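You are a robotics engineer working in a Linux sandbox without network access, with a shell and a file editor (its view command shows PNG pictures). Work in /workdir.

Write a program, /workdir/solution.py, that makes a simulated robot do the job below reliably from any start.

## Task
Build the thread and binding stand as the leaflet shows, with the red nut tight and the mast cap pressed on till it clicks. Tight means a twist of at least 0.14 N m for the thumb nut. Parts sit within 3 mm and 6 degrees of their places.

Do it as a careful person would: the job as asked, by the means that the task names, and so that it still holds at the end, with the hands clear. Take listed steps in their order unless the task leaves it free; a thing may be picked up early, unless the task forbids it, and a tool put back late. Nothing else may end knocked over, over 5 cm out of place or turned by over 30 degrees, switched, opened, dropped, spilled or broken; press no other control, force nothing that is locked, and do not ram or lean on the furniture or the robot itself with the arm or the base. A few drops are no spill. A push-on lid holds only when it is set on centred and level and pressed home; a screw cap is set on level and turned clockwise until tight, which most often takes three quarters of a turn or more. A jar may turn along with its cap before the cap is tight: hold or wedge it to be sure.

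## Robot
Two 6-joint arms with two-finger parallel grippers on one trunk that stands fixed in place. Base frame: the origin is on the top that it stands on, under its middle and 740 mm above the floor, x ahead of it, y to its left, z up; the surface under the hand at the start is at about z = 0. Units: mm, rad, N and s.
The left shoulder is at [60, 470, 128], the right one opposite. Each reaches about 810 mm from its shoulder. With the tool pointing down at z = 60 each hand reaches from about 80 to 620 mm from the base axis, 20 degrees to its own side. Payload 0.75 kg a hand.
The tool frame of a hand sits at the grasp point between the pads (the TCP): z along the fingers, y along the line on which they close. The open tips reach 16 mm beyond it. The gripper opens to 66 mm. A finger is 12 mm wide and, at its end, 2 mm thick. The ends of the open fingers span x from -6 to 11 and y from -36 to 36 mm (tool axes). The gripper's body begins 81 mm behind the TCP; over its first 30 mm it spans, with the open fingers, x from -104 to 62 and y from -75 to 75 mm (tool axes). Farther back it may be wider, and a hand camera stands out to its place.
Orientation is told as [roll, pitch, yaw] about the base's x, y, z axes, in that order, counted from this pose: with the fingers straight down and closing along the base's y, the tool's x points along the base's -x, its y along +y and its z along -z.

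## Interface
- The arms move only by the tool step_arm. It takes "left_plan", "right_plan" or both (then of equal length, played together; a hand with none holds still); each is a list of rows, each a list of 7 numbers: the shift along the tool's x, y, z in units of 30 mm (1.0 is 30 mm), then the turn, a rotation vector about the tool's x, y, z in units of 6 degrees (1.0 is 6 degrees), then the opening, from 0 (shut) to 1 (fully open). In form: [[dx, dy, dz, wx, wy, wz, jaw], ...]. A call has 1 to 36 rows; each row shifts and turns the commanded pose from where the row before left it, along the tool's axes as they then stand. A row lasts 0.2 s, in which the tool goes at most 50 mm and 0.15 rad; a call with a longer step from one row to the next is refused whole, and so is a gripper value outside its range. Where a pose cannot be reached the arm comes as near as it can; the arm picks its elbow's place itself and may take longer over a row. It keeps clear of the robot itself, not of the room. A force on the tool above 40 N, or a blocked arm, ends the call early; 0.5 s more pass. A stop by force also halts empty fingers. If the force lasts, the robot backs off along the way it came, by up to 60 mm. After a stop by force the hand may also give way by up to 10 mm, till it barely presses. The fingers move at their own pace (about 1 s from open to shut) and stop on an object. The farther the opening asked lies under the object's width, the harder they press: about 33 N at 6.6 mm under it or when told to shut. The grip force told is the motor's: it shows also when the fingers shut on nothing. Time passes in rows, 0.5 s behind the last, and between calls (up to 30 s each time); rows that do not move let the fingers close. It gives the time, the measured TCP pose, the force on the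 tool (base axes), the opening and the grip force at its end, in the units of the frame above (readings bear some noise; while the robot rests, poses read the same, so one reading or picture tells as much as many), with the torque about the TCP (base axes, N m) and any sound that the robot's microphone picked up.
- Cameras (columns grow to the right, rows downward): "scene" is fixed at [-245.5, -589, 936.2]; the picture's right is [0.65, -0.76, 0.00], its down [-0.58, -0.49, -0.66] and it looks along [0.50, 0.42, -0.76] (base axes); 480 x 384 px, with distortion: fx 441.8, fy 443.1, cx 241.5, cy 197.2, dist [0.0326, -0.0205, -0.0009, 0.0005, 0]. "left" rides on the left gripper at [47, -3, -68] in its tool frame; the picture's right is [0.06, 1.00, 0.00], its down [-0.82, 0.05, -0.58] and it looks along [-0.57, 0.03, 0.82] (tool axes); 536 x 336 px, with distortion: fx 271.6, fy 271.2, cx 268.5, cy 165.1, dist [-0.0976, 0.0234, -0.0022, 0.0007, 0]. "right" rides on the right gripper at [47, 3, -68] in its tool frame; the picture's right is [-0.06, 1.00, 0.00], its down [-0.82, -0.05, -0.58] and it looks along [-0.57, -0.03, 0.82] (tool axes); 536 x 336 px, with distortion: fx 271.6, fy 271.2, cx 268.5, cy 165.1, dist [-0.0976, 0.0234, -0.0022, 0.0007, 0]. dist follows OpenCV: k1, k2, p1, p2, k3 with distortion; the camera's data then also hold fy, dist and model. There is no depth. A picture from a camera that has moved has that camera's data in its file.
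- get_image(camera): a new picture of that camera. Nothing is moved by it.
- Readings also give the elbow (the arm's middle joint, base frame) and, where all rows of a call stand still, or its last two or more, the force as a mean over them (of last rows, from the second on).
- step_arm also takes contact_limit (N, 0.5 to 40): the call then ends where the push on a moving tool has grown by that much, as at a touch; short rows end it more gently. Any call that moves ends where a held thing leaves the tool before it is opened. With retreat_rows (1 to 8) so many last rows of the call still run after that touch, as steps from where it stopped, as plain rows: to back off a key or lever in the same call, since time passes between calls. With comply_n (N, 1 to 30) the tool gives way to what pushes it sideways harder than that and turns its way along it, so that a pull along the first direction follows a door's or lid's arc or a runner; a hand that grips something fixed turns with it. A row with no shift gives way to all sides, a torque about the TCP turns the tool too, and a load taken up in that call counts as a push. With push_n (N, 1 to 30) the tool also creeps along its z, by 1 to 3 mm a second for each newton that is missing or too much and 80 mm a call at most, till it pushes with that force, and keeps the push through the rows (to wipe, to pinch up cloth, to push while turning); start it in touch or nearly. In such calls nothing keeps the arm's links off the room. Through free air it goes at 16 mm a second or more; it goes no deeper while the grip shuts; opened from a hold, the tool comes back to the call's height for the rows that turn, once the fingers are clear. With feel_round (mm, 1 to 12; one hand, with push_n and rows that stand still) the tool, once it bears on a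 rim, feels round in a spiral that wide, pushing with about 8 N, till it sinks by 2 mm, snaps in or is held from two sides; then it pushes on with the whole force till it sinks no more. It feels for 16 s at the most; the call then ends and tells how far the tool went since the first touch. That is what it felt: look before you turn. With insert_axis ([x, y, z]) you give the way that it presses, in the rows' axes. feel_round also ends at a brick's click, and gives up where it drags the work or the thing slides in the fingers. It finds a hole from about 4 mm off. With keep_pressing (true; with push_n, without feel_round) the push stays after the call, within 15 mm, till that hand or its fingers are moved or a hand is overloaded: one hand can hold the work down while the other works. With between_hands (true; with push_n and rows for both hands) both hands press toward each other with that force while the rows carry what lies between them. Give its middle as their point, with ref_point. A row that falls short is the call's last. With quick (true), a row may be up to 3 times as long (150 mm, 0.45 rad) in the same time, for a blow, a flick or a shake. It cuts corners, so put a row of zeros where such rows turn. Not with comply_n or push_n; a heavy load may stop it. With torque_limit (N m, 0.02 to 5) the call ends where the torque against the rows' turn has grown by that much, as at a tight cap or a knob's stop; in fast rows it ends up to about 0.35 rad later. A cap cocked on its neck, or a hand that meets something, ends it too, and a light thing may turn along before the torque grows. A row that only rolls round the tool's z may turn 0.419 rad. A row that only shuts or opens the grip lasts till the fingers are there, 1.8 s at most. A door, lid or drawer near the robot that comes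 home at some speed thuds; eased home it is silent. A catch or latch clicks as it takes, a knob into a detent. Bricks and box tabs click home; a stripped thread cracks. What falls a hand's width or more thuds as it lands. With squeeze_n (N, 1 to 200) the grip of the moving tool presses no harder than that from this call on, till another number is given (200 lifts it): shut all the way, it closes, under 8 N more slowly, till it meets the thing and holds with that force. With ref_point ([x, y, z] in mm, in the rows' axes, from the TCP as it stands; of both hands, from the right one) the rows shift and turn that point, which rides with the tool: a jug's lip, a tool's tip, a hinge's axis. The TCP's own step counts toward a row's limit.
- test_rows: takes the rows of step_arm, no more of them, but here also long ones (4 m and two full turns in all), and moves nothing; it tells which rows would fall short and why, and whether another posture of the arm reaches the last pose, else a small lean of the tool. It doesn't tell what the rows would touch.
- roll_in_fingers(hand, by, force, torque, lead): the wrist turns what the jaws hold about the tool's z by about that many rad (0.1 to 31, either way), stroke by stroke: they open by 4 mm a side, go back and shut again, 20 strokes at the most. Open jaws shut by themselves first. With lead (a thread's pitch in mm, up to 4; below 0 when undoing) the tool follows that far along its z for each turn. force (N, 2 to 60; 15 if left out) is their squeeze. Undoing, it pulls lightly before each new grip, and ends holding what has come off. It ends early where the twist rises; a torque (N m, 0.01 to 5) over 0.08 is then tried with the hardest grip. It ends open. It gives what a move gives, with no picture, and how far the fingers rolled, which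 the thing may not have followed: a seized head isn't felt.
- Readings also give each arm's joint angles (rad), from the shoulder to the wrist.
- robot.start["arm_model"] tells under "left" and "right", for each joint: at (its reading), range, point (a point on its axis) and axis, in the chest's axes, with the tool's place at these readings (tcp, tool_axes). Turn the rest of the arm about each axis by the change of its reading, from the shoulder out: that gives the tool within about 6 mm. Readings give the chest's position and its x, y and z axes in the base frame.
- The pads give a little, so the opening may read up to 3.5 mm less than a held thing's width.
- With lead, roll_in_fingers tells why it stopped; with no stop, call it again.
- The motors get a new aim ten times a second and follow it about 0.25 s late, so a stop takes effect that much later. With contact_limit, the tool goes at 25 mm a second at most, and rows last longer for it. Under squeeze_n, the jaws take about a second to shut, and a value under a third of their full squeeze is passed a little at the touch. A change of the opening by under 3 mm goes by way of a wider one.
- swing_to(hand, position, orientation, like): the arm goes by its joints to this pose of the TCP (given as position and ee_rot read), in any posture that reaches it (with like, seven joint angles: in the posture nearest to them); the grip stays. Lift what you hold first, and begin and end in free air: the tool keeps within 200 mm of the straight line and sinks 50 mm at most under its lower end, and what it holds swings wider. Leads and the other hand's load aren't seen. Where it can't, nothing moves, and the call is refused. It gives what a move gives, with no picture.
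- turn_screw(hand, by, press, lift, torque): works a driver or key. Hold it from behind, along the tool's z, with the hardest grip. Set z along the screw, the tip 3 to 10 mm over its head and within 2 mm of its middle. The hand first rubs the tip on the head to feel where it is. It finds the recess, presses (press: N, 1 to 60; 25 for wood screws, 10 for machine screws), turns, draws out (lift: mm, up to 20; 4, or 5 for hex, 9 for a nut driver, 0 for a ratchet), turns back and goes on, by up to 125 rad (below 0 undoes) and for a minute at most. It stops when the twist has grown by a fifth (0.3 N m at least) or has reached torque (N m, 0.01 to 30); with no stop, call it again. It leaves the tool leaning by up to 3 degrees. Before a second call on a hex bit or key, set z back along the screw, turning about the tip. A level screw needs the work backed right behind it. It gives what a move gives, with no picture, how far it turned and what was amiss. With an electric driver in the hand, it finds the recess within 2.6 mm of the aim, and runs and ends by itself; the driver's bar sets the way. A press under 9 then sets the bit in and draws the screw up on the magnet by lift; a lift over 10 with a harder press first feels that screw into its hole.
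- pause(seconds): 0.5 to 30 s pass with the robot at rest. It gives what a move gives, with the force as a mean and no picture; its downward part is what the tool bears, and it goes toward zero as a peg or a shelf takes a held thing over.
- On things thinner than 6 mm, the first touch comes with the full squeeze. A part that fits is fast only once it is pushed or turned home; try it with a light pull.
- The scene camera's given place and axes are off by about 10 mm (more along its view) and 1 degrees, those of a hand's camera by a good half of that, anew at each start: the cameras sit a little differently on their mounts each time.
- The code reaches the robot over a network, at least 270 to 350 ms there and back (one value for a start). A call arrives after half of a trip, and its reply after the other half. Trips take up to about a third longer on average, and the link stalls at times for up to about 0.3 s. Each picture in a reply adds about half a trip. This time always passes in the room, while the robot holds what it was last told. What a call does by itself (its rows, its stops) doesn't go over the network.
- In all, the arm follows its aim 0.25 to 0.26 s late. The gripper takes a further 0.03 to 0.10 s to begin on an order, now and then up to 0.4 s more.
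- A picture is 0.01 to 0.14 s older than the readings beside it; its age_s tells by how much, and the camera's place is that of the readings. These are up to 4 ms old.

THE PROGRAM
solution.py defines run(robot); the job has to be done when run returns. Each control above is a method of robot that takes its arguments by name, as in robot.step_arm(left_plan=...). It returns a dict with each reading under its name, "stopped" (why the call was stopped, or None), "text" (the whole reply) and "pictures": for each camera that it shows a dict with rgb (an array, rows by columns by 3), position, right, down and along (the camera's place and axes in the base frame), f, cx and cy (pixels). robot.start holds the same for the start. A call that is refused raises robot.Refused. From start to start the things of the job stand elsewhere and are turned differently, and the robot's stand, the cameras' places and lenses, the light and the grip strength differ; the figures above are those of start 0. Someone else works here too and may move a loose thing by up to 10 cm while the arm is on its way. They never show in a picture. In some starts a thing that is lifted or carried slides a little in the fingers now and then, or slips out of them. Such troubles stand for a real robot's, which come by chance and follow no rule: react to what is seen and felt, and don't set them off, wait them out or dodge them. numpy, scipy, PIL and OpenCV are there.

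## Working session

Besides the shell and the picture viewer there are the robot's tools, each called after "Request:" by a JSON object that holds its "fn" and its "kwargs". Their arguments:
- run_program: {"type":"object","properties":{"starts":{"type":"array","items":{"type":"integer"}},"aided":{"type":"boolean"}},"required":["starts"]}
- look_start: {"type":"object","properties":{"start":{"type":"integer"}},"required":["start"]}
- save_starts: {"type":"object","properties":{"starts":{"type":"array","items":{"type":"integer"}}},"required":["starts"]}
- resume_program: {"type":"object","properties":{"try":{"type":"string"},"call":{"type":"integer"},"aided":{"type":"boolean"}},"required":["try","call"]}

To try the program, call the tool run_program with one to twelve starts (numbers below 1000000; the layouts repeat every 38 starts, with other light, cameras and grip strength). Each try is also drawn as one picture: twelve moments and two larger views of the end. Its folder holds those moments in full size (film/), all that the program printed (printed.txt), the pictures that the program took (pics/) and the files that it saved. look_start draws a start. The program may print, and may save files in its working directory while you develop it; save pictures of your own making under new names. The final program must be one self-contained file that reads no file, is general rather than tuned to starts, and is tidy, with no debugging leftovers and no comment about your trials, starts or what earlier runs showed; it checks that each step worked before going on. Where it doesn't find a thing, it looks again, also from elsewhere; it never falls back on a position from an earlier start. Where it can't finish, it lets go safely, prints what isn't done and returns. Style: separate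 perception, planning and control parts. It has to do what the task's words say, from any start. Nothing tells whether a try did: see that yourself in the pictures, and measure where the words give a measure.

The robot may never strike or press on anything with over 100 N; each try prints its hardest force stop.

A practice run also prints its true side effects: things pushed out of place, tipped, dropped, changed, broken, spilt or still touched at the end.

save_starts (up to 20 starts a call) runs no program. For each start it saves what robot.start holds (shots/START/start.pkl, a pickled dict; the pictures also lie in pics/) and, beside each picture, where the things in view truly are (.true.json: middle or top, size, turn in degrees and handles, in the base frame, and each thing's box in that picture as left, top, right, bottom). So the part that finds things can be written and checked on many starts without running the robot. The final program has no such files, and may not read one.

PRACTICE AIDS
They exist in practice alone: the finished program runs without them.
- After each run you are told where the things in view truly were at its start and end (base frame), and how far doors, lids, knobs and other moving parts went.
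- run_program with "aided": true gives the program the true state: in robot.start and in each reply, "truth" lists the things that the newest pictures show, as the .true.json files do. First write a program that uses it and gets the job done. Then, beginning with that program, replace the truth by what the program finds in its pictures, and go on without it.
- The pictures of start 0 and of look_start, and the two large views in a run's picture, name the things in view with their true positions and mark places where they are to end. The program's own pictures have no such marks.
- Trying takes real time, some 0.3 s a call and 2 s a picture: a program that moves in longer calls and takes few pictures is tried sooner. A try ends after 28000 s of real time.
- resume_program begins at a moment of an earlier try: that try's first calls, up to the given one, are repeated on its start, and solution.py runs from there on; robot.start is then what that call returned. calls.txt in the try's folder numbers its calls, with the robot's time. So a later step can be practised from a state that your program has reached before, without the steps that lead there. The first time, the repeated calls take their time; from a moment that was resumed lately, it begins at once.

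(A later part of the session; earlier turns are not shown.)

```bash
cd /workdir && cat src/38_scene.py
```

```text
# ======================================================================================
# Perception 3: finding things by colour and following them by their edges
# ======================================================================================

# log(red / green), log(blue / green), leeway of both, and the range of log brightness (table: 0)
COLOURS = {
    "base": (-0.12, 0.10, 0.07, -1.0, -0.25), "disc": (-0.19, 0.12, 0.08, -0.6, 0.3),
    "blue cone": (-0.36, 0.55, 0.22, -1.7, -0.3), "yellow cone": (0.06, -1.05, 0.3, -1.3, 0.0),
    "foam": (0.42, -0.82, 0.2, -1.0, 0.0), "felt": (-0.62, -0.42, 0.22, -1.6, -0.5),
    "guide": (-0.6, 0.01, 0.24, -1.6, -0.4), "nut": (1.05, 0.04, 0.42, -1.6, -0.4),
    "collar": (0.22, -0.8, 0.34, -1.7, 0.0), "roll": (0.01, 0.06, 0.12, -2.6, -1.1),
    "plate": (-0.02, 0.03, 0.08, -1.8, -0.75), "holder": (-0.04, 0.05, 0.08, -1.6, -0.5),
    "cap": (-0.02, 0.05, 0.1, -2.3, -0.8)}
COUNTS = {"pin": 2, "plate": 2, "foam": 2, "holder": 2, "disc": 2}
POLES = ("pin", "mast")
TURN_MATTERS = ("base", "rack", "guide", "mast", "leaflet")
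TABLE = ((-90, 800), (-780, 660))
HELD_CREEP = np.array([0.15, 0.05, 0.15, 0.003, 0.005, 0.002])     # along and about the tool's axes
HELD_SLIDE = np.array([3.0, 0.2, 3.0, 0.02, 0.06, 0.01])


def colour_mask(picture, kind):
    red, blue, leeway, darkest, brightest = COLOURS[kind]
    shades = picture.shades
    return ((np.hypot(shades[..., 0] - red, shades[..., 1] - blue) < leeway)
            & (shades[..., 2] > darkest) & (shades[..., 2] < brightest))


def stands_out(picture, kind, frame, free):
    """Whether a thing's silhouette has its colour, and most of what lies round it has another."""
    body = picture.silhouette(SHAPES[kind].hulls, frame)
    inner, ring = (grown(1 - body, 1) == 0) & free, (grown(body, 5) > grown(body, 2)) & free
    if not inner.any() or not ring.any():
        return False
    unlike = norm((picture.shades[ring] - np.median(picture.shades[inner], axis=0)) * (3, 3, 1))
    return colour_mask(picture, kind)[inner].mean() > 0.55 and np.mean(unlike > (0.6 if kind == "cap" else 0.25)) > 0.55


def resting(kind, across):
    """Deviations of a thing that lies on something level."""
    return [across, across, 0.02, 1e-4, 1e-4, across / 200 if kind in TURN_MATTERS else 1e-5]


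class Thing(Body):
    """A part. `place` is "table", "rack", "hand" or "stand"; `evidence` counts good sightings."""

    def __init__(self, states, kind, parent, local, deviations, place="table"):
        super().__init__(states, parent, local, deviations)
        self.kind, self.shape, self.place, self.evidence = kind, SHAPES[kind], place, 0.0


class World:
    def __init__(self, start):
        self.states = Filter()
        self.arms = {side: ArmModel(self.states, side, start) for side in SHOULDERS}
        self.things = []
        self.trial = Body(self.states, None, np.eye(4), np.zeros(6))
        self.last_seen = {}
        self.fixtures = [(SHAPES["arm foot"], pose((*shoulder[:2], 0))) for shoulder in SHOULDERS.values()]
        self.fixtures.append((SHAPES["post"], pose()))

    def add(self, kind, parent, local, deviations, place="table"):
        self.things.append(Thing(self.states, kind, parent, local, deviations, place))
        return self.things[-1]

    def all(self, kind, *places):
        """The things of a kind, the best attested first."""
        found = [thing for thing in self.things if thing.kind == kind and (not places or thing.place in places)]
        return sorted(found, key=lambda thing: -thing.evidence)

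    def one(self, kind):
        return next(iter(self.all(kind)), None)

    def solid_things(self):
        return [thing for thing in self.things if thing.evidence > 0.7 or thing.place != "table" or thing.kind not in COLOURS]

    def forget(self, thing):
        self.last_seen[thing.kind] = thing.position
        self.things = [other for other in self.things if other is not thing]

    def grasp(self, thing, arm, grip):
        """Hangs a thing on the hand whose fingers have just shut on it and drawn it to their middle."""
        tips = to_world(thing.pose @ grip, PAD)
        thing.pass_to(arm, [0.3, 0.3, 0.2, 0.006, 0.006, 0.006])
        thing.place = "hand"
        thing.shake(arm.pose @ pose(PAD), [0, 5, 0, 0.01, 0, 0])
        rates = arm.pose[:3, 1] @ self.relative_spread(thing, arm, tips)[0][:3]
        weight = np.array([[1 / 0.4 ** 2]])
        self.states.measure(rates[None], weight, -weight[0] * to_local(arm.pose, tips)[1])

    def disturb(self, base, pole):
        """Allows that the base has crept, and that a pole has rocked in its socket."""
        self.states.loosen(base.part, resting("base", 0.05) * np.array([1, 1, 0, 0, 0, 1]))
        if pole:
            pole.shake(pole.pose @ pose((0, 0, 10)), [0, 0, 0, 0.002, 0.002, 0])

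    def relative_spread(self, body, other, point):
        rates = twist_at(point) @ (body.rates() - other.rates())
        return rates, rates @ self.states.spread @ rates.T

    def prepare(self, picture, body, shape):
        """A fit for a body, with the rates of its measurement and the doubt that no picture removes."""
        camera = self.arms[picture.camera].camera
        picture.pose, frame = camera.pose, body.pose
        rates, spread = self.relative_spread(body, camera, frame[:3, 3])
        sight = to_world(frame, shape.centre) - picture.eye
        floor = np.diag([(0.03 + 0.0005 * norm(sight)) ** 2] * 3 + [0.003 ** 2] * 3)
        floor[:3, :3] += 0.005 ** 2 * np.outer(sight, sight)
        carry = twist_at(frame[:3, 3] - to_world(frame, shape.centre))
        floor = carry @ floor @ carry.T
        blockers = [(thing.shape, thing.pose) for thing in self.things if thing is not body]
        return Fit(picture, shape, frame, spread + floor, blockers), rates, floor

    def accept(self, fit, rates, floor):
        damping = np.linalg.inv(np.eye(6) + fit.weight @ floor)
        self.states.measure(rates, damping @ fit.weight, damping @ fit.pull)
        fit.picture.pose = self.arms[fit.picture.camera].camera.pose

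    def calibrate_fingers(self, pictures):
        """Places a camera relative to its fingers, the one thing that is dark in all its pictures of an opening."""
        picture = copy(pictures[0])
        picture.analyse(np.clip(np.max([each.image for each in pictures], axis=0), 80, 150))
        self.aim(picture)
        arm, picture.blocked[:] = self.arms[picture.camera], 0
        rates, spread = self.relative_spread(arm, arm.camera, arm.pose[:3, 3])
        floor = np.diag(np.square([0.2, 0.2, 0.3, 0.003, 0.003, 0.003]))
        fit = Fit(picture, jaws_shape(picture.opening), arm.pose, spread + floor)
        fit.seek()
        good = fit.refine((14, 9, 6, 4, 3, 2, 1.5)) and fit.support > 0.6 and fit.surprise < 40
        picture.fits.append((fit, good, "fingers"))
        if good:
            self.accept(fit, rates, floor)
        return good

    def aim(self, picture):
        """Sets the camera's arm to its posture in the picture and marks what the robot itself hides."""
        arm = self.arms[picture.camera]
        arm.read(picture.told @ inverse(arm.mount))
        picture.pose, picture.blocked[:] = arm.camera.pose, 0
        picture.block_fingers(arm.pose, 4)

    def track(self, picture, thing, least=0.55):
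        """Measures a known thing. True if it is there, False if it should show but does not fit, else None."""
        if thing.kind == "leaflet" or norm(thing.position - picture.eye) > (750 if thing.kind == "base" else 600):
            return None
        if thing.place == "hand":
            return self.track_held(picture, thing)
        fit, rates, floor = self.prepare(picture, thing, thing.shape)
        if len(fit.local) < 16 or (fit.share < 0.3 and thing.place == "table" and thing.kind in COLOURS.keys() - {"base"}):
            return None
        fit.seek()
        good = fit.refine() and fit.support > least and fit.surprise < 25
        if good and thing.place == "table" and thing.kind in COLOURS and thing.evidence < 4:
            good = stands_out(picture, thing.kind, fit.frame, picture.blocked == 0)
        picture.fits.append((fit, good, thing.kind))
        if good:
            self.accept(fit, rates, floor)
            thing.evidence += fit.support * fit.share
        return good

    def regain(self, picture, thing):
        """Tries again on a thing that did not fit, allowing that it was nudged and that the arm is further off."""
        spread, root = self.states.spread.copy(), thing.parent or thing
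        self.states.loosen(root.part, resting(root.kind, 5))
        self.states.loosen(self.arms[picture.camera].play, 1.5 * ArmModel.PLAY)
        if thing.kind in POLES:
            thing.shake(thing.pose, [0, 0, 0, 0.015, 0.015, 0])
        good = self.track(picture, thing, 0.68)
        if not good:
            self.states.spread = spread
        return bool(good)

    def track_held(self, picture, thing):
        """Measures a thing in the fingers, where it may have slid or swung about the fingertips."""
        tips = thing.parent.pose @ pose(PAD - (0, 0, 2))
        known, spread = thing.pose, self.states.spread.copy()
        trials = []
        swings = (None, 0, *(side * 0.15 * step for step in range(1, 6) for side in (-1, 1)))
        end_on = thing.kind == "pin" and thing.parent.side == picture.camera
        for swing in swings[:1] if end_on else swings:
            self.states.spread = spread.copy()
            thing.move_to(tips @ pose(rotation=about(1, swing or 0)) @ inverse(tips) @ known)
            thing.shake(tips, HELD_CREEP if swing is None else HELD_SLIDE)
            fit, rates, floor = self.prepare(picture, thing, thing.shape)
            if len(fit.local) >= 16:
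                fit.seek()
                if fit.refine():
                    merit = fit.match - 0.004 * fit.surprise - (0 if swing is None else 0.04 + 0.1 * abs(swing))
                    trials.append((merit, fit, rates, floor, self.states.spread))
            if swing == 0 and (not trials or max(trial[1].support for trial in trials) > 0.7):
                break
        self.states.spread = spread
        thing.move_to(known)
        if not trials:
            return None
        _, fit, rates, floor, spread = max(trials, key=lambda trial: trial[0])
        picture.fits.append((fit, fit.support > 0.55, thing.kind))
        if fit.support > 0.55:
            self.states.spread = spread
            thing.move_to(fit.start)
            self.accept(fit, rates, floor)
        return fit.support > 0.55

    def absorb(self, picture, subjects=()):
        """Updates everything that a picture shows, the plainest things first; returns those that were measured."""
        def plainness(thing):
            share = picture.shows(to_world(thing.pose, np.vstack(thing.shape.hulls))).mean()
            return (thing.place != "hand", thing.kind not in POLES,
                    share ** 1.5 * thing.shape.radius / norm(thing.position - picture.eye))

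        self.aim(picture)
        verdicts = {}
        for thing in sorted(self.things, key=plainness, reverse=True):
            verdicts[thing] = self.track(picture, thing)
            if verdicts[thing] is False and thing in subjects and thing.place != "hand":
                verdicts[thing] = self.regain(picture, thing)
        free = (picture.blocked | picture.arm_silhouette()) == 0
        for shape, frame in self.fixtures:
            free &= grown(picture.silhouette(shape.hulls, frame), 3) == 0
        for thing, verdict in verdicts.items():
            if verdict is False and thing.place == "table" and self.is_gone(picture, thing):
                self.forget(thing)
            elif verdict is not False or thing.place != "table" or thing.kind not in COLOURS:
                free &= grown(picture.silhouette(thing.shape.hulls, thing.pose), 2) == 0
        found = [thing for kind in COLOURS for thing in self.discover(picture, kind, free)]
        picture.free = free
        return [thing for thing, verdict in verdicts.items() if verdict] + found

    def is_gone(self, picture, thing):
        """Whether the picture shows bare table where the thing should be."""
        area = (picture.silhouette(thing.shape.hulls, thing.pose) > 0) & (picture.blocked == 0)
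        if thing.kind not in COLOURS or area.sum() < 40:
            return False
        shades = picture.shades[area]
        return np.mean((shades[:, 2] > -0.35) & (norm(shades[:, :2]) < 0.06)) > 0.75

    def discover(self, picture, kind, free):
        """New things of a kind among the free pixels, which shrink by what is found."""
        colour, found, shape = colour_mask(picture, kind), [], SHAPES[kind]
        blobs = cv2.morphologyEx((colour & free).astype(np.uint8), cv2.MORPH_OPEN, np.ones((3, 3), np.uint8))
        count, labels, stats, centres = cv2.connectedComponentsWithStats(blobs)
        for blob in np.argsort(-stats[1:, 4])[:8] + 1:
            spot = picture.at_height(centres[blob], shape.centre[2])[0]
            if (stats[blob, 4] < 14 or not all(low < v < high for v, (low, high) in zip(spot, TABLE))
                    or norm(spot - picture.eye) > 620):
                continue
            yaw = 0.0
            if kind == "guide":
                cloud = picture.at_height(np.argwhere(labels == blob)[:, ::-1], shape.centre[2])
                along = np.linalg.eigh(np.cov(np.nan_to_num(cloud[:, :2] - spot[:2]).T))[1][:, 1]
                yaw = wrap(math.atan2(along[1], along[0]) - np.pi / 2, np.pi)
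            frame = pose((*spot[:2], 0), about(2, yaw))
            if not 0.2 < stats[blob, 4] / (picture.silhouette(shape.hulls, frame).sum() + 1) < 2.5:
                continue
            frame = self.cover(picture, shape, frame, np.where(colour & free, 1.0, -1.0 * free))
            thing = self.confirm(picture, kind, frame, free)
            if thing:
                free &= grown(picture.silhouette(shape.hulls, thing.pose), 2) == 0
                found.append(thing)
        return found

    @staticmethod
    def cover(picture, shape, frame, merit):
        """Shifts a shape over the table till its silhouette covers the most merit."""
        for reach in (0.6, 0.15, 0.05):
            mask = picture.silhouette(shape.hulls, frame)
            left, top, width, height = cv2.boundingRect(mask)
            if not width:
                break
            pad = int(reach * max(width, height)) + 2
            area = np.pad(merit.astype(np.float32), pad)[top:top + height + 2 * pad, left:left + width + 2 * pad]
            scores = cv2.matchTemplate(area, mask[top:top + height, left:left + width].astype(np.float32), cv2.TM_CCORR)
            steps = np.arange(-pad, pad + 1)
            shift = np.array(cv2.minMaxLoc(scores - 0.02 * np.hypot(steps, steps[:, None]))[3]) - pad
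            middle = np.array([left + width / 2, top + height / 2])
            ends = picture.at_height([middle, middle + shift], shape.centre[2])
            frame = shifted(frame, np.nan_to_num(ends[1] - ends[0]))
        return frame

    def confirm(self, picture, kind, frame, free):
        """Adds a thing near this pose if its edges and colour bear it out."""
        shape = SHAPES[kind]
        rivals = [thing for thing in self.things if thing.place == "table" and thing.kind in COLOURS
                  and norm(thing.position - frame[:3, 3]) < thing.shape.high[0] + shape.high[0] - 4]
        self.trial.hang(None, frame, resting(kind, 10))
        fit, rates, floor = self.prepare(picture, self.trial, shape)
        fit.blockers = [(solid, where) for solid, where in fit.blockers
                        if all(norm(where[:3, 3] - rival.position) > 0.01 for rival in rivals)]
        fit.trace()
        if not fit.refine((10, 7, 5, 3, 2, 1.5) if kind == "base" else (4, 3, 2, 1.5)):
            return None
        good = (fit.support > 0.7 and fit.share > (0.3 if kind == "base" else 0.6) and fit.surprise < 25
                and stands_out(picture, kind, fit.frame, free)
                and all(rival.kind == kind or rival.evidence < 1.5 for rival in rivals))
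        picture.fits.append((fit, good, "new " + kind))
        if not good:
            return None
        self.things = [thing for thing in self.things if thing not in rivals]
        thing = self.add(kind, None, frame, resting(kind, 10))
        self.accept(fit, self.relative_spread(thing, self.arms[picture.camera].camera, frame[:3, 3])[0], floor)
        thing.evidence = fit.support * fit.share
        return thing

    def votes(self, pictures, merit_of, points, frames):
        """For each pose, the merit that the pictures hold at the points, per point."""
        spots = (np.einsum("kij,nj->kni", frames[:, :3, :3], points) + frames[:, None, :3, 3]).astype(np.float32)
        total = np.zeros(len(frames))
        for picture in pictures:
            local = to_local(picture.pose.astype(np.float32), spots)
            pixels = np.rint(picture.pixels(local)).astype(int)
            inside = ((pixels >= 0) & (pixels < picture.size)).all(axis=-1) & (local[..., 2] < 750)
            pixels[~inside] = 0
            total += (merit_of[picture][pixels[..., 1], pixels[..., 0]] * inside).mean(axis=1)
        return total

    def find_leaflet(self, pictures):
        """The leaflet is the board that is covered in fine print."""
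        merit_of = {}
        for picture in pictures:
            paper = cv2.morphologyEx(picture.shades[..., 2], cv2.MORPH_CLOSE, np.ones((9, 9)))
            marks = np.uint8((paper > -0.2) & (paper - picture.shades[..., 2] > 0.08) & picture.free)
            printed = cv2.morphologyEx(cv2.morphologyEx(marks, cv2.MORPH_CLOSE, np.ones((21, 21))), cv2.MORPH_OPEN, np.ones((11, 11)))
            merit_of[picture] = (1.6 * printed - 0.6) * picture.free
        points = np.array([(0, y, z) for y in np.linspace(-195, 195, 9) for z in np.linspace(20, 280, 5)])
        margin = np.array([(-10, y, -15) for y in np.linspace(-195, 195, 9)]
                          + [(0, y, z) for y in (-225, 225) for z in np.linspace(20, 280, 4)])
        best = np.array([(TABLE[0][1] + 300) / 2, 0.0, 0.0])
        for reach, step in (((250, 600, 0.0), (20, 20, 1)), ((20, 20, 0.12), (5, 5, 0.04))):
            grid = best + np.stack(np.meshgrid(*(np.arange(-r, r + s / 2, s) for r, s in zip(reach, step))), -1).reshape(-1, 3)
            frames = pose(grid * (1, 1, 0), about(2, grid[:, 2]) @ about(1, LEAFLET_LEAN))
            votes = self.votes(pictures, merit_of, points, frames) - self.votes(pictures, merit_of, margin, frames) / 2
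            best = grid[votes.argmax()]
        if votes.max() > 0.3:
            self.add("leaflet", None, frames[votes.argmax()], np.zeros(6))
        return votes.max()

    def find_rack(self, pictures):
        """The rack shows by the three grey poles that stand in it."""
        merit_of = {}
        for picture in pictures:
            shades = picture.shades
            ridge = cv2.morphologyEx(np.maximum(shades[..., 2], -0.8), cv2.MORPH_BLACKHAT, np.ones((21, 21), np.uint8))
            grey = (norm(shades[..., :2]) < 0.06) & (shades[..., 2] > -0.8)
            merit_of[picture] = (np.clip(ridge * 10 - 0.7, -0.7, 1) * grey - 0.7 * ~grey) * (picture.blocked == 0)
        mast = np.array([(0, 0, z) for z in np.linspace(50, 220, 8)])
        pins = np.array([(0, y, z) for y in RACK_PIN_YS for z in np.linspace(45, 100, 4)])
        grid = np.stack(np.meshgrid(np.arange(150, TABLE[0][1] - 100, 5), np.arange(-400, 560, 5), [0]), -1).reshape(-1, 3)
        spots = grid[np.argsort(-self.votes(pictures, merit_of, mast, pose(grid)))[:25]]
        nearby = np.array([(x, y, 0) for x in (-1.25, 1.25) for y in (-1.25, 1.25)])
        frames = pose((spots[:, None] + nearby).reshape(-1, 1, 3), about(2, np.arange(0, 2 * np.pi, 0.03))).reshape(-1, 4, 4)
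        votes = self.votes(pictures, merit_of, np.vstack([mast[::2], pins]), frames)
        if votes.max() > 0.8:
            rack = self.add("rack", None, frames[votes.argmax()], [2, 2, 0.02, 1e-4, 1e-4, 0.03])
            for kind, y in (("mast", 0), ("pin", RACK_PIN_YS[0]), ("pin", RACK_PIN_YS[1])):
                slack = [0.2, 0.2, 0.05, 0.008, 0.008, 0.02 if kind == "mast" else 1e-5]
                self.add(kind, rack, pose((0, y, RACK_FLOOR)), slack, "rack")
        return votes.max()
```

```bash
cd /workdir && cat src/50_space.py src/55_grips.py src/58_views.py
```

```text
# ======================================================================================
# Planning 1: free room and routes
# ======================================================================================

WALLS = (760.0, -770.0)
ROUTE_MARGIN, ARMS_APART = 20.0, 20.0


def backed(tool, distance):
    """The pose drawn back along the fingers."""
    return shifted(tool, -distance * tool[..., :3, 2])


def load_balls(shape, local):
    """Small balls over the surface of a held thing, in tool axes."""
    points = np.vstack([hull + share * (hull[::-1] - hull) * (0, 0, 1) for hull in shape.hulls
                        for share in np.linspace(0, 0.5, 1 + int(np.ptp(hull[:, 2]) / 30))])
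    points = points[np.unique(np.floor(points / 12), axis=0, return_index=True)[1]]
    return np.c_[to_world(local, points), np.ones(len(points))]


class Space:
    """The room that one arm has. `load` is a held (shape, pose in the tool frame); `ignored` things may
    be touched; without `company` the other arm is taken to make way."""

    def __init__(self, world, side, opening, load=None, ignored=(), company=True):
        self.shoulder = world.arms[side].shoulder
        self.tool_balls = np.vstack([HAND_BALLS, finger_balls(opening)] + ([load_balls(*load)] if load else []))
        self.solids = [(thing.shape, thing.pose) for thing in world.solid_things()
                       if thing not in ignored and thing.parent is not world.arms[side]]
        self.solids += [(shape, frame) for shape, frame in world.fixtures]
        self.own_foot = world.fixtures[list(SHOULDERS).index(side)][1]
        self.other = world.arms[OTHER[side]].balls() if company else None

    def clearance(self, joints, floor=0.0, horizon=45.0):
        """The least gap in each posture, up to the horizon; the table counts as lying at z = floor."""
        centres, radii = arm_balls(link_frames(self.shoulder, joints), self.tool_balls)
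        gaps = np.minimum.reduce([centres[..., 2] - floor, WALLS[0] - centres[..., 0], centres[..., 1] - WALLS[1]]) - radii
        radii = np.broadcast_to(radii, gaps.shape)
        for shape, frame in self.solids:
            local = to_local(frame, centres)
            near = (np.abs(local - shape.centre) - (shape.high - shape.centre)).max(axis=-1) < radii + horizon
            if frame is self.own_foot:
                near[:, :len(ARM_BALLS)] = False
            if near.any():
                gaps[near] = np.minimum(gaps[near], shape.distance(local[near]) - radii[near])
        if self.other:
            apart = cdist(centres.reshape(-1, 3), self.other.centres) - self.other.radii
            gaps = np.minimum(gaps, apart.min(axis=1).reshape(gaps.shape) - radii - ARMS_APART)
        return np.minimum(gaps.min(axis=1), horizon)

    def postures(self, tools):
        """Joint angles for tool poses, and whether each is within the joints' ranges."""
        joints = solve_joints(self.shoulder, tools)
        return np.nan_to_num(joints), joint_room(joints) > 0

    def sweep(self, start, end):
        """How far the hand's corners travel between two postures, roughly."""
        return norm((end - start) * (450, 450, 400, 200, 220, 100))

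    def is_clear(self, start, end, terminals):
        """Whether a joint move keeps the margin, which tapers off toward the route's tight terminals."""
        joints = np.linspace(start, end, 2 + int(self.sweep(start, end) / 14))
        wanted = np.min([np.minimum(ROUTE_MARGIN, gap - 2 + 0.15 * np.maximum(self.sweep(posture, joints) - 50, 0))
                         for posture, gap in terminals], axis=0)
        return all((self.clearance(joints[part]) >= wanted[part]).all() for part in (slice(2, None, 4), slice(None)))

    def route(self, start, goal):
        """Postures to pass on a short free way, or None: a roadmap that is checked as it is searched."""
        nodes, known = np.array([start, goal]), {}
        terminals = list(zip(nodes, self.clearance(nodes)))
        exits = [shifted(backed(tool, back), rise * UP) for tool in forward(self.shoulder, nodes)
                 for back, rise in ((0, 30), (0, 70), (35, 0), (75, 0), (30, 40))]
        joints, valid = self.postures(np.array(exits))
        nodes, random = np.vstack([nodes, joints[valid]]), np.random.default_rng(0)
        for count in (0, 80, 300):
            shares = np.clip(random.uniform(-0.3, 1.3, (count, 1)), 0, 1)
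            tools = forward(self.shoulder, start + shares * (goal - start))
            inward = (self.shoulder - tools[:, :3, 3]) * (1, 1, 0)
            scale = random.uniform(0.15, 1, (count, 1))
            shifts = random.uniform(0, 240, (count, 1)) * UP + random.uniform(0, 0.5, (count, 1)) * inward
            joints, valid = self.postures(shifted(tools, scale * (shifts + random.normal(0, (110, 110, 40), (count, 3)))))
            joints = joints[valid]
            nodes = np.vstack([nodes, joints[self.clearance(joints) > ROUTE_MARGIN + 4]]) if valid.any() else nodes
            lengths = self.sweep(nodes[:, None], nodes) + 30
            for edge, clear in known.items():
                lengths[edge] = lengths[edge[::-1]] = lengths[edge] * clear
            for _ in range(100 + count):
                before = dijkstra(lengths, indices=1, return_predecessors=True)[1]
                if before[0] < 0:
                    break
                chain = [0]
                while chain[-1] != 1:
                    chain.append(before[chain[-1]])
                for edge in zip(chain, chain[1:]):
                    if edge not in known:
                        known[edge] = self.is_clear(*nodes[list(edge)], terminals)
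                    if not known[edge]:
                        lengths[edge] = lengths[edge[::-1]] = 0
                        break
                else:
                    return nodes[chain[1:]]
        return None


# ======================================================================================
# Planning 2: the leaflet's steps, and how and with which hand to take each part
# ======================================================================================

# A part goes on the upright axis at y along the base. Heights are those of its underside: it can
# catch at the gates and ends at its seat. The slack is how far off the axis it still slips in.
Step = namedtuple("Step", "kind y gates seat slack")
PIN_YS, PIN_TOP = (OUTER_PIN_Y, INNER_PIN_Y), BASE_TOP + PIN_LENGTH
MAST_TOP = BASE_TOP + MAST_LENGTH
STEPS = (*(Step("pin", y, (32.8,), BASE_TOP, 1.0) for y in PIN_YS),
         *(Step("plate", y, (PIN_TOP,), 32.8, 1.0) for y in PIN_YS),
         *(Step("foam", y, (PIN_TOP, 47.8), 35.8, 1.2) for y in PIN_YS),
         *(Step("holder", y, (PIN_TOP,), 47.8, 1.0) for y in PIN_YS),
         Step("blue cone", OUTER_PIN_Y, (PIN_TOP, 89), 44.8, 3.0), Step("yellow cone", INNER_PIN_Y, (PIN_TOP, 89), 44.8, 3.0),
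         Step("felt", STUD_Y, (STUD_TOP, SHAFT_TOP), BOSS_TOP, 1.2), Step("disc", STUD_Y, (STUD_TOP, SHAFT_TOP), 32, 1.2),
         Step("roll", STUD_Y, (STUD_TOP, 47), 36, 1.6), Step("disc", STUD_Y, (STUD_TOP, SHAFT_TOP), 58, 1.2),
         Step("collar", STUD_Y, (STUD_TOP, SHAFT_TOP), 73, 1.2), Step("nut", STUD_Y, (STUD_TOP,), 85, 1.0),
         Step("mast", MAST_Y, (MAST_SOCKET_TOP,), BASE_TOP, 1.0),
         Step("guide", MAST_Y, (MAST_TOP,), BASE_TOP + MAST_SHOULDER, 1.0), Step("cap", MAST_Y, (MAST_TOP,), 253, 1.0))

# width between the fingers, heights of the fingertips on the part, usable leans (degrees)
Grip = namedtuple("Grip", "width heights leans")
LEANS = (0, 10, 20, 30, 40, -15, -30)
GRIPS = {
    "pin": Grip(8, (40, 50, 60), (0, 15, 30, 40, 50, -15, -25)),
    "plate": Grip(21.8, (5.5,), LEANS), "foam": Grip(57.8, (2,), LEANS), "holder": Grip(28, (16,), LEANS),
    "blue cone": Grip(52, (85,), (*LEANS, 50)), "yellow cone": Grip(52, (85,), (*LEANS, 50)),
    "felt": Grip(40, (2,), LEANS), "disc": Grip(35.8, (6.5,), LEANS), "roll": Grip(28.5, (12.5,), (0, 10, 20, -15)),
    "collar": Grip(24, (4,), LEANS), "nut": Grip(31.6, (5,), LEANS),
    "mast": Grip(12, (170, 190, 210), (0, 10, 20, 30, 40, 50, -15)),
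    "guide": Grip(19.6, (3,), (*LEANS, 50)), "cap": Grip(17.6, (4,), (*LEANS, 50))}
SYMMETRY = {"mast": 4, "guide": 2}          # all other parts are round
HOVER, OVERHEAD = 55.0, 22.0
ROLL_WALL, ROLL_CANT = 33.75, math.radians(8)
Carry = namedtuple("Carry", "merit side thing grip")


def spins(kind):
    """The turns about its own axis that leave a part looking the same."""
    count = SYMMETRY.get(kind, 24)
    return pose(rotation=about(2, np.arange(count) * 2 * np.pi / count))


def jaw_opening(kind):
    return min(GRIPS[kind].width + 16, FULL_OPENING)


def leaving_opening(kind):
    return min(GRIPS[kind].width + (6 if kind == "roll" else 10), FULL_OPENING)


def grip_poses(kind):
    """(cost, pose of the tool in the part's frame) for the ways to hold a part, apart from their spins.
    The roll is pinched by its wall, with the hand canted away from the stud that will pass through it."""
    for rank, height in enumerate(GRIPS[kind].heights):
        for lean in np.radians(GRIPS[kind].leans):
            for side in (-1, 1) if kind == "roll" else (0,):
                rotation = about(0, -side * ROLL_CANT) @ tool_rotation(np.pi / 2 * (kind == "guide"), lean)
                tips = np.array([0, side * ROLL_WALL, height + 5 * abs(math.sin(lean))])
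                grip = pose(tips - rotation @ (PAD * (kind != "nut", 1, 1)), rotation)
                if (SHAPES[kind].distance(to_world(grip, HAND_BALLS[:, :3])) > HAND_BALLS[:, 3] + 5).all():
                    yield 1.5 * abs(lean) + (lean < 0) + 0.3 * rank, grip


def station_merit(space, tools, rise, reserve=1.0):
    """How well each tool pose can be reached along the fingers and from above; -inf if it cannot.
    Plans keep a reserve of room, which may be used up when they are carried out."""
    stages = np.stack([tools, backed(tools, HOVER / 2), backed(tools, HOVER),
                       shifted(tools, rise / 2 * UP), shifted(tools, rise * UP)])
    joints = solve_joints(space.shoulder, stages)
    room, merit = joint_room(joints).min(axis=0), np.full(len(tools), -np.inf)
    valid = room > 0.01 + 0.04 * reserve
    if valid.any():
        gaps = space.clearance(joints[:, valid].reshape(-1, 6), floor=-30).reshape(len(stages), -1).min(axis=0)
        twist = np.abs(joints[0, valid, 5]) + 2 * np.abs(joints[0, valid, 3])
        merit[valid] = np.where(gaps > 2.5 * reserve, -8 / np.maximum(gaps, 1) - 0.15 / room[valid] - 0.15 * twist, -np.inf)
    return merit


def lift_of(thing):
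    """How far a part must rise to come free."""
    return 50.0 if thing.place == "rack" else 25.0


def working_room(world, side, thing, slim=False):
    """The room round a hand that works on a thing, with the fingers opened for taking or (slim) for leaving."""
    opening = leaving_opening(thing.kind) if slim else jaw_opening(thing.kind)
    return Space(world, side, opening, ignored=[thing], company=False)


def best_setting(space, kind, grip, target, drop, reserve=1.0):
    """(merit, tool pose) for setting a part that is held by this grip on the target from `drop` above it."""
    tools = target @ spins(kind) @ grip
    merit = station_merit(space, tools, drop, reserve)
    return merit.max(), tools[merit.argmax()]


def plan_carry(world, thing, start, target, drop):
    """The best way for one hand to take a part at the start pose and set it on the target, or None.
    The nut goes onto its stud in an upright hand, which can then turn it."""
    options, upright = [], thing.kind == "nut" and target[2, 3] > BASE_TOP
    for side in SHOULDERS:
        taking_room, leaving_room = working_room(world, side, thing), working_room(world, side, thing, slim=True)
        for cost, grip in grip_poses(thing.kind):
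            setting = best_setting(leaving_room, thing.kind, grip, target, drop)[0]
            if np.isfinite(setting) and not (upright and grip[2, 2] > -0.999):
                grips = spins(thing.kind) @ grip
                taking = station_merit(taking_room, start @ grips, lift_of(thing))
                options.append(Carry(taking.max() + setting - cost, side, thing, grips[taking.argmax()]))
    return max((option for option in options if np.isfinite(option.merit)), key=lambda option: option.merit, default=None)


def free_spots(world, thing):
    """Poses on the table with room for a part and the fingers round it, the roomy ones near the middle first."""
    spots = np.stack(np.meshgrid(np.arange(110, 560, 20.0), np.arange(-400, 401, 20.0), [5.0]), axis=-1).reshape(-1, 3)
    solids = [(other.shape, other.pose) for other in world.solid_things() if other is not thing] + world.fixtures
    room = np.min([shape.distance(to_local(frame, spots)) for shape, frame in solids], axis=0) - thing.shape.high[:2].max()
    merit = np.minimum(room, 45) - 0.1 * np.abs(spots[:, 1]) - 0.03 * spots[:, 0]
    chosen = []
    for spot in spots[room > 12][np.argsort(-merit[room > 12])] * (1, 1, 0):
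        if all(norm(spot - other) > 55 for other in chosen):
            chosen.append(spot)
    return [pose(spot, about(2, yaw)) for spot in chosen[:14] for yaw in (np.arange(4) * np.pi / 4 if thing.kind == "guide" else [0])]


def plan_relay(world, thing, target, drop):
    """(carry, pose on the table) that brings a part to where it can be taken for the target, or None."""
    options = []
    for spot in free_spots(world, thing):
        onward = plan_carry(world, thing, spot, target, drop)
        first = onward and plan_carry(world, thing, thing.pose, spot, OVERHEAD)
        if first:
            options.append((first.merit + onward.merit, first, spot))
        if len(options) == 4:
            break
    return max(options, key=lambda option: option[0])[1:] if options else None


class HoleBelief:
    """Where a fit truly lies, relative to where the pictures put it; every miss rules some of it out."""

    PITCH, SCATTER = 0.25, 0.6

    def __init__(self, slack):
        self.slack = slack
        self.grid = np.stack(np.meshgrid(*[np.arange(-20, 21) * self.PITCH] * 2), axis=-1)
        self.chance = np.exp(-0.5 * (norm(self.grid) / 0.6) ** 2) + 0.03 * np.exp(-0.5 * (norm(self.grid) / 1.6) ** 2)

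    def missed_at(self, offset):
        self.chance *= 1 - 0.85 / (1 + np.exp((norm(self.grid - offset) - 0.9 * self.slack) / 0.15))

    def best(self):
        caught = cv2.GaussianBlur(self.chance, (0, 0), math.hypot(self.SCATTER, self.slack / 2) / self.PITCH)
        return self.grid.reshape(-1, 2)[caught.argmax()]


# ======================================================================================
# Planning 3: where to look from
# ======================================================================================

CAMERA_LEAN, OFF_AXIS = math.radians(35), math.radians(12)
SIDE_VIEW = {"dips": (12, 22, 35, 50), "distances": (150, 185, 230, 290, 370)}
TOP_VIEW = {"dips": (50, 65, 80), "distances": (220, 280, 340, 420)}


def vantages(world, side, points, subjects, dips, distances, avoid=(), keep_off=()):
    """Tool poses, best first, from which a hand's camera sees the points past everything but the subjects.
    Sight lines along the directions in `avoid` add little and rank low; `keep_off` are poses
    that the other hand must stay free to take."""
    heading, dip, distance = (grid.ravel() for grid in np.meshgrid(np.radians(np.arange(0, 360, 15)), np.radians(dips), distances))
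    sights = np.c_[np.cos(dip) * np.cos(heading), np.cos(dip) * np.sin(heading), -np.sin(dip)]
    eyes = points.mean(axis=0) - sights * distance[:, None]
    rotations = tool_rotation(heading, np.pi / 2 - dip + OFF_AXIS - CAMERA_LEAN)
    tools = pose(eyes - rotations @ world.arms[side].mount[:3, 3], rotations)
    space = Space(world, side, FULL_OPENING)
    other = world.arms[OTHER[side]]
    standing = space.other
    space.other = other.balls([other.joints, *(solve_joints(other.shoulder, tool) for tool in keep_off)])
    joints = solve_joints(space.shoulder, tools)
    valid = np.flatnonzero(joint_room(joints) > 0.08)
    valid = valid[space.clearance(joints[valid]) > ROUTE_MARGIN + 4] if len(valid) else valid
    merit = -distance / 120 - dip - 0.15 * (np.abs(joints[:, 5]) + 2 * np.abs(joints[:, 3]))
    for direction in avoid:
        merit -= 2 * (sights @ direction / np.cos(dip)) ** 2
    blockers = [(thing.shape, thing.pose) for thing in world.solid_things() if thing not in subjects]
    blockers += [*world.fixtures, (standing, np.eye(4))]
    valid, ranked = valid[np.argsort(-merit[valid])], []
    for i in valid[:60]:
        hidden = np.any([shape.hides(to_local(frame, points), to_local(frame, eyes[i]), margin=-0.5)
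                         for shape, frame in blockers], axis=0)
        ranked.append((merit[i] - 5 * hidden.mean(), tools[i]))
        if not hidden.any():
            break
    return [tool for _, tool in sorted(ranked, key=lambda option: -option[0])]
```

```bash
cd /workdir && cat src/70_control.py src/80_survey.py src/90_job.py
```

```text
# ======================================================================================
# Control 1: moving a hand along true poses, against the joints' sag and friction
# ======================================================================================

class Setback(Exception):
    """A step did not work as planned."""


class NoWay(Setback):
    """A pose cannot be reached; nothing has moved."""


SAG = np.array([0, 3.0, 2.6, 20, 10, 0]) * 1e-3              # rad per N m of weight
DRAG = np.array([2.7, 1.0, 7.0, 3.0, 3.5, 3.5]) * 1e-3      # rad that a moving joint trails
DRAG_PER_LOAD = np.array([0, 2.0, 0, 0, 0, 0]) * 1e-3
ROW_SHIFT, ROW_TURN = 30.0, math.radians(6)


class Hand:
    """One arm. `command` is the pose that the robot was last told, `held` the thing in the fingers."""

    def __init__(self, robot, world, side):
        self.robot, self.world, self.side, self.model = robot, world, side, world.arms[side]
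        self.command = tool_reading(robot.start, side)
        self.jaw, self.held, self.reply = 1.0, None, robot.start
        self.sense, self.bias, self.posture = np.zeros(6), np.zeros(6), self.model.joints

    @property
    def pose(self):
        return self.model.pose

    @property
    def goal(self):
        """The true pose that the last move aimed at."""
        return forward(self.model.shoulder, self.posture)

    @property
    def upthrust(self):
        """The upward force that the motors report; on the way down, friction accounts for some of it."""
        return self.reply[self.side + "_ft_force"][2]

    def take_in(self, reply):
        self.reply = reply
        for side, model in self.world.arms.items():
            if side + "_position" in reply:
                model.read(tool_reading(reply, side))
                model.opening = reply[side + "_opening"]
        return reply

    def aim_for(self, joints):
        """The command that brings the joints, moving as `sense` says, to a true posture."""
        load = self.model.torques(joints)
        trail = SAG * load - self.sense * (DRAG + DRAG_PER_LOAD * np.abs(load)) + self.bias
        return forward(SHOULDERS[self.side], joints - self.model.errors(load) - trail)

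    def rows_along(self, postures, onward=False):
        rows, last, self.posture = [], self.posture if onward else self.model.joints, postures[-1]
        for joints in postures:
            self.sense, last = np.clip(self.sense + (joints - last) / 0.002, -1, 1), joints
            aim = self.aim_for(joints)
            shift, angle = gap_between(self.command, aim)
            for stage in blend(self.command, aim, 1 + int(max(shift / 48, angle / 0.145))):
                step = inverse(self.command) @ stage
                rows.append([*(step[:3, 3] / ROW_SHIFT).tolist(), *(turn_vector(step[:3, :3]) / ROW_TURN).tolist(), self.jaw])
                self.command = stage
        return rows

    def still(self, count):
        return [[0.0] * 6 + [self.jaw]] * count

    def play(self, rows, **options):
        """Plays rows; False if the robot ended them early."""
        for first in range(0, len(rows), 36):
            reply = self.take_in(self.robot.step_arm(**{self.side + "_plan": rows[first:first + 36]}, **options))
            if reply["stopped"]:
                return False
        return True

    def resync(self, joints=None):
        """Gives the robot an absolute command again after it has changed the command by itself."""
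        self.sense[:] = 0
        self.command = self.aim_for(self.model.joints if joints is None else joints)
        angles = Rotation.from_matrix(self.command[:3, :3] @ TOOL_DOWN).as_euler("xyz")
        self.take_in(self.robot.swing_to(hand=self.side, position=self.command[:3, 3].tolist(), orientation=angles.tolist()))

    def between(self, waypoints, stride=34.0):
        """Postures a row apart along joint moves through the waypoints."""
        postures = [self.model.joints]
        for end in waypoints:
            tools = forward(self.model.shoulder, np.linspace(postures[-1], end, 9))
            shift, angle = 8 * np.max([gap_between(*pair) for pair in zip(tools, tools[1:])], axis=0)
            count = 2 + int(max(shift / stride, angle / 0.12))
            share = np.linspace(0, 1, count + 1)[1:, None]
            postures += list(postures[-1] + (share - np.sin(2 * np.pi * share) / 4 / count) * (end - postures[-1]))
            postures.append(end)
        return postures[1:-1]

    def follow(self, postures, free=True, onward=False):
        """Moves through true postures. A move through free air teaches how far the joints trail."""
        start = self.model.joints
        if not self.play(self.rows_along(postures, onward)):
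            self.resync()
            raise Setback(f"the {self.side} hand was stopped: {self.reply['stopped']}")
        if free:
            miss = np.clip(self.model.joints - postures[-1], -0.02, 0.02)
            self.bias += np.where(np.abs(postures[-1] - start) > 0.004, 0.5, 0.2) * miss

    def space(self, **options):
        load = (self.held.shape, self.held.local) if self.held else None
        return Space(self.world, self.side, self.model.opening, load, **options)

    def travel(self, tool):
        """Goes round all obstacles to a pose."""
        space = self.space()
        goal, valid = space.postures(tool)
        waypoints = space.route(self.model.joints, goal) if valid else None
        if waypoints is None:
            raise NoWay(f"the {self.side} hand finds no free way")
        self.follow(self.between(waypoints))

    def slide(self, tool, stride=12.0, free=True, onward=False):
        """Goes straight to a pose, from where the hand is or (onward) from the last move's goal."""
        start = self.goal if onward else self.pose
        shift, angle = gap_between(start, tool)
        joints = solve_joints(self.model.shoulder, blend(start, tool, 2 + int(max(shift / stride, angle / 0.08))))
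        if not np.isfinite(joints).all():
            raise NoWay(f"the {self.side} hand cannot reach there")
        self.follow(joints, free, onward)

    def set_jaws(self, opening, **options):
        self.jaw = float(np.clip(opening / FULL_OPENING, 0, 1))
        self.play(self.still(1), **options)

    def picture(self):
        data = self.robot.get_image(camera=self.side)["pictures"][self.side]
        return Picture(self.side, data, self.model.opening, self.world.arms[OTHER[self.side]].balls())

    def look(self, *subjects):
        """Takes a picture and updates the world; returns the things measured in it."""
        return self.world.absorb(self.picture(), subjects)

    def go_to_one_of(self, tools):
        """Travels to the first of these poses to which there is a way; False if there is none."""
        for tool in tools[:3]:
            with suppress(NoWay):
                self.travel(tool)
                return True
        return False


def move_together(hands, waypoints):
    """Plays joint moves of both hands at once."""
    plans = [hand.rows_along(hand.between([goal])) for hand, goal in zip(hands, waypoints)]
    length = max(len(rows) for rows in plans)
    plans = [rows + hand.still(length - len(rows)) for hand, rows in zip(hands, plans)]
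    for first in range(0, length, 36):
        reply = hands[0].take_in(hands[0].robot.step_arm(
            **{hand.side + "_plan": rows[first:first + 36] for hand, rows in zip(hands, plans)}))
        if reply["stopped"]:
            for hand in hands:
                hand.resync()
            break


# ======================================================================================
# Control 2: looking round
# ======================================================================================

# heading toward the robot's middle (degrees), distance from the shoulder, height, lean, further yaw (degrees)
SURVEY_VIEWS = ((55, 300, 320, -0.2, 0), (55, 290, 300, 0, 45), (55, 290, 300, -0.1, -45), (60, 310, 270, -0.35, 0),
                (100, 210, 310, -0.36, 0), (65, 200, 310, -0.38, 0), (25, 200, 310, -0.38, 0), (-20, 210, 310, -0.36, 0),
                (0, 360, 320, -0.15, 0), (30, 380, 320, -0.05, 0), (55, 330, 320, 0.1, 0))
SURVEY_JAWS = (1, 1, 1, 1, 1, 1, 0.6, 0.25, 1, 1, 1)
REST_VIEW = (10, 230, 300, -0.2, 0)


def view_pose(side, heading, distance, height, lean, yaw):
    inward = -np.sign(SHOULDERS[side][1])
    heading, yaw = inward * math.radians(heading), inward * math.radians(yaw)
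    spot = SHOULDERS[side][:2] + distance * np.array([math.cos(heading), math.sin(heading)])
    return pose((*spot, height), tool_rotation(heading + yaw, lean))


def leave_start(hand):
    """Backs the hand toward its shoulder and up, clear of whatever stands near it."""
    outward = (hand.pose[:3, 3] - hand.model.shoulder) * (1, 1, 0)
    distance = norm(outward)
    tool = shifted(hand.pose, -outward / distance * max(15, distance - 450))
    tool[2, 3] = max(tool[2, 3], 285)
    hand.slide(tool, 30)
    hand.slide(pose(hand.model.shoulder * (1, 1, 0) + outward / distance * 280 + 320 * UP,
                    tool_rotation(math.atan2(outward[1], outward[0]), -0.1)), 30)
    hand.resync()


def survey(world, hands):
    """Looks at the table from high up with both hands, and finds the things and the arms' errors."""
    pictures = []
    for hand in hands:
        leave_start(hand)
    for view, jaw in zip(SURVEY_VIEWS, SURVEY_JAWS):
        for hand in hands:
            hand.jaw = jaw
        move_together(hands, [solve_joints(SHOULDERS[hand.side], view_pose(hand.side, *view)) for hand in hands])
        pictures += [hand.picture() for hand in hands]
    for first in (0, 1):
        for jaw in sorted(set(SURVEY_JAWS), reverse=True):
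            world.calibrate_fingers([picture for picture, used in zip(pictures[first::2], SURVEY_JAWS) if used == jaw])
    for find, least in ((world.find_leaflet, 1.2), (world.find_rack, 2.2), (None, 0)):
        for picture in pictures:
            world.absorb(picture)
        for picture in pictures:
            world.aim(picture)
        if find:
            find(pictures)
        world.things = [thing for thing in world.things if thing.evidence > least or thing.kind not in COLOURS]


# ======================================================================================
# The job
# ======================================================================================

class Job:
    ATTEMPTS = 8

    def __init__(self, robot):
        self.world = World(robot.start)
        self.hands = {side: Hand(robot, self.world, side) for side in SHOULDERS}
        self.done = 0

    def rest(self, hand):
        tool = view_pose(hand.side, *REST_VIEW)
        if gap_between(hand.pose, tool)[0] > 30:
            hand.travel(tool)

    def candidates(self, kind):
        things = [thing for thing in self.world.all(kind, "table", "rack") if thing.evidence > 1.2 or thing.place == "rack"]
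        return things[:COUNTS.get(kind, 1)]

    def look_at(self, spot, avoid=()):
        """Looks down at a spot on the table with the nearer hand that can; returns the direction of its sight."""
        points = np.array([(x, y, 15) for x in (-50, 0, 50) for y in (-50, 0, 50)]) + spot * (1, 1, 0)
        for side in sorted(SHOULDERS, key=lambda side: norm(SHOULDERS[side] - spot)):
            hand = self.hands[side]
            self.rest(self.hands[OTHER[side]])
            hand.jaw = 1.0
            if hand.go_to_one_of(vantages(self.world, side, points, (), avoid=avoid, **TOP_VIEW)):
                hand.look()
                sight = (spot - hand.model.camera.position) * (1, 1, 0)
                return [sight / norm(sight)]
        return []

    def search(self, kind):
        """Looks for a part round where it was last seen, then all over the table; checks each find from a second side."""
        centre = self.world.last_seen.get(kind, np.array([300.0, 0, 0]))
        grid = [np.array([x, y, 0.0]) for x in (110, 330, 550) for y in range(-620, 600, 190)]
        checked = []
        for spot in [None, centre, *sorted(grid, key=lambda spot: norm(spot - centre))]:
            sights = [] if spot is None else self.look_at(spot)
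            for thing in self.world.all(kind, "table"):
                if thing not in checked and not self.candidates(kind):
                    checked.append(thing)
                    self.look_at(thing.position, sights)
            if self.candidates(kind):
                return
        raise Setback(f"no {kind} is found")

    def fetch(self, seat):
        """Takes a part for the seat, by way of the table if one hand cannot do it; returns the hand."""
        world, target, kind = self.world, seat.at(seat.step.seat), seat.step.kind
        if not self.candidates(kind):
            self.search(kind)
        things = self.candidates(kind)
        carries = [plan_carry(world, thing, thing.pose, target, seat.drop) for thing in things]
        carry, spot = max(filter(None, carries), key=lambda option: option.merit, default=None), None
        if not carry:
            relay = next(filter(None, (plan_relay(world, thing, target, seat.drop) for thing in things)), None)
            if not relay:
                raise Setback(f"the {kind} is out of reach")
            carry, spot = relay
        note('carry', carry.side, carry.merit, carry.thing.position, carry.grip[2, 3], tilt_of(carry.grip @ pose(rotation=TOOL_DOWN)) * 57, spot is not None and spot[:2, 3])
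        hand = self.hands[carry.side]
        self.rest(self.hands[OTHER[carry.side]])
        take(hand, carry.thing, carry.grip)
        if spot is None:
            return hand
        set_on_table(hand, spot)
        return self.fetch(seat)

    def mount(self, step):
        seat = Seat(self.world, step)
        hand = next((hand for hand in self.hands.values() if hand.held), None) or self.fetch(seat)
        watcher = self.hands[OTHER[hand.side]]
        self.rest(watcher)
        Fitting(hand, watcher, seat).carry_out()

    def put_aside(self, hand):
        for spot in free_spots(self.world, hand.held):
            with suppress(NoWay):
                return set_on_table(hand, spot)

    def recover(self, step):
        """Frees the hands after a setback; a part is put down to be taken anew, only a pole stays in the hand."""
        seat = Seat(self.world, step)
        for hand in self.hands.values():
            if hand.held:
                hand.play(hand.still(4))
                check_hold(hand)
                offset = seat.offset(hand.held)
                if norm(offset[:2]) < 15 and offset[2] < step.gates[0] + 10:
                    hand.slide(holding_pose(hand, seat.at(step.gates[0] + OVERHEAD)), 6, free=False)
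                if hand.held.kind not in POLES:
                    self.rest(self.hands[OTHER[hand.side]])
                    self.put_aside(hand)

    def carry_out(self, step):
        for _ in range(self.ATTEMPTS):
            try:
                return self.mount(step)
            except Setback as setback:
                trouble = setback
                note('SETBACK', setback)
            try:
                self.recover(step)
            except Setback as setback:
                note('SETBACK in recovery', setback)
        raise trouble
```

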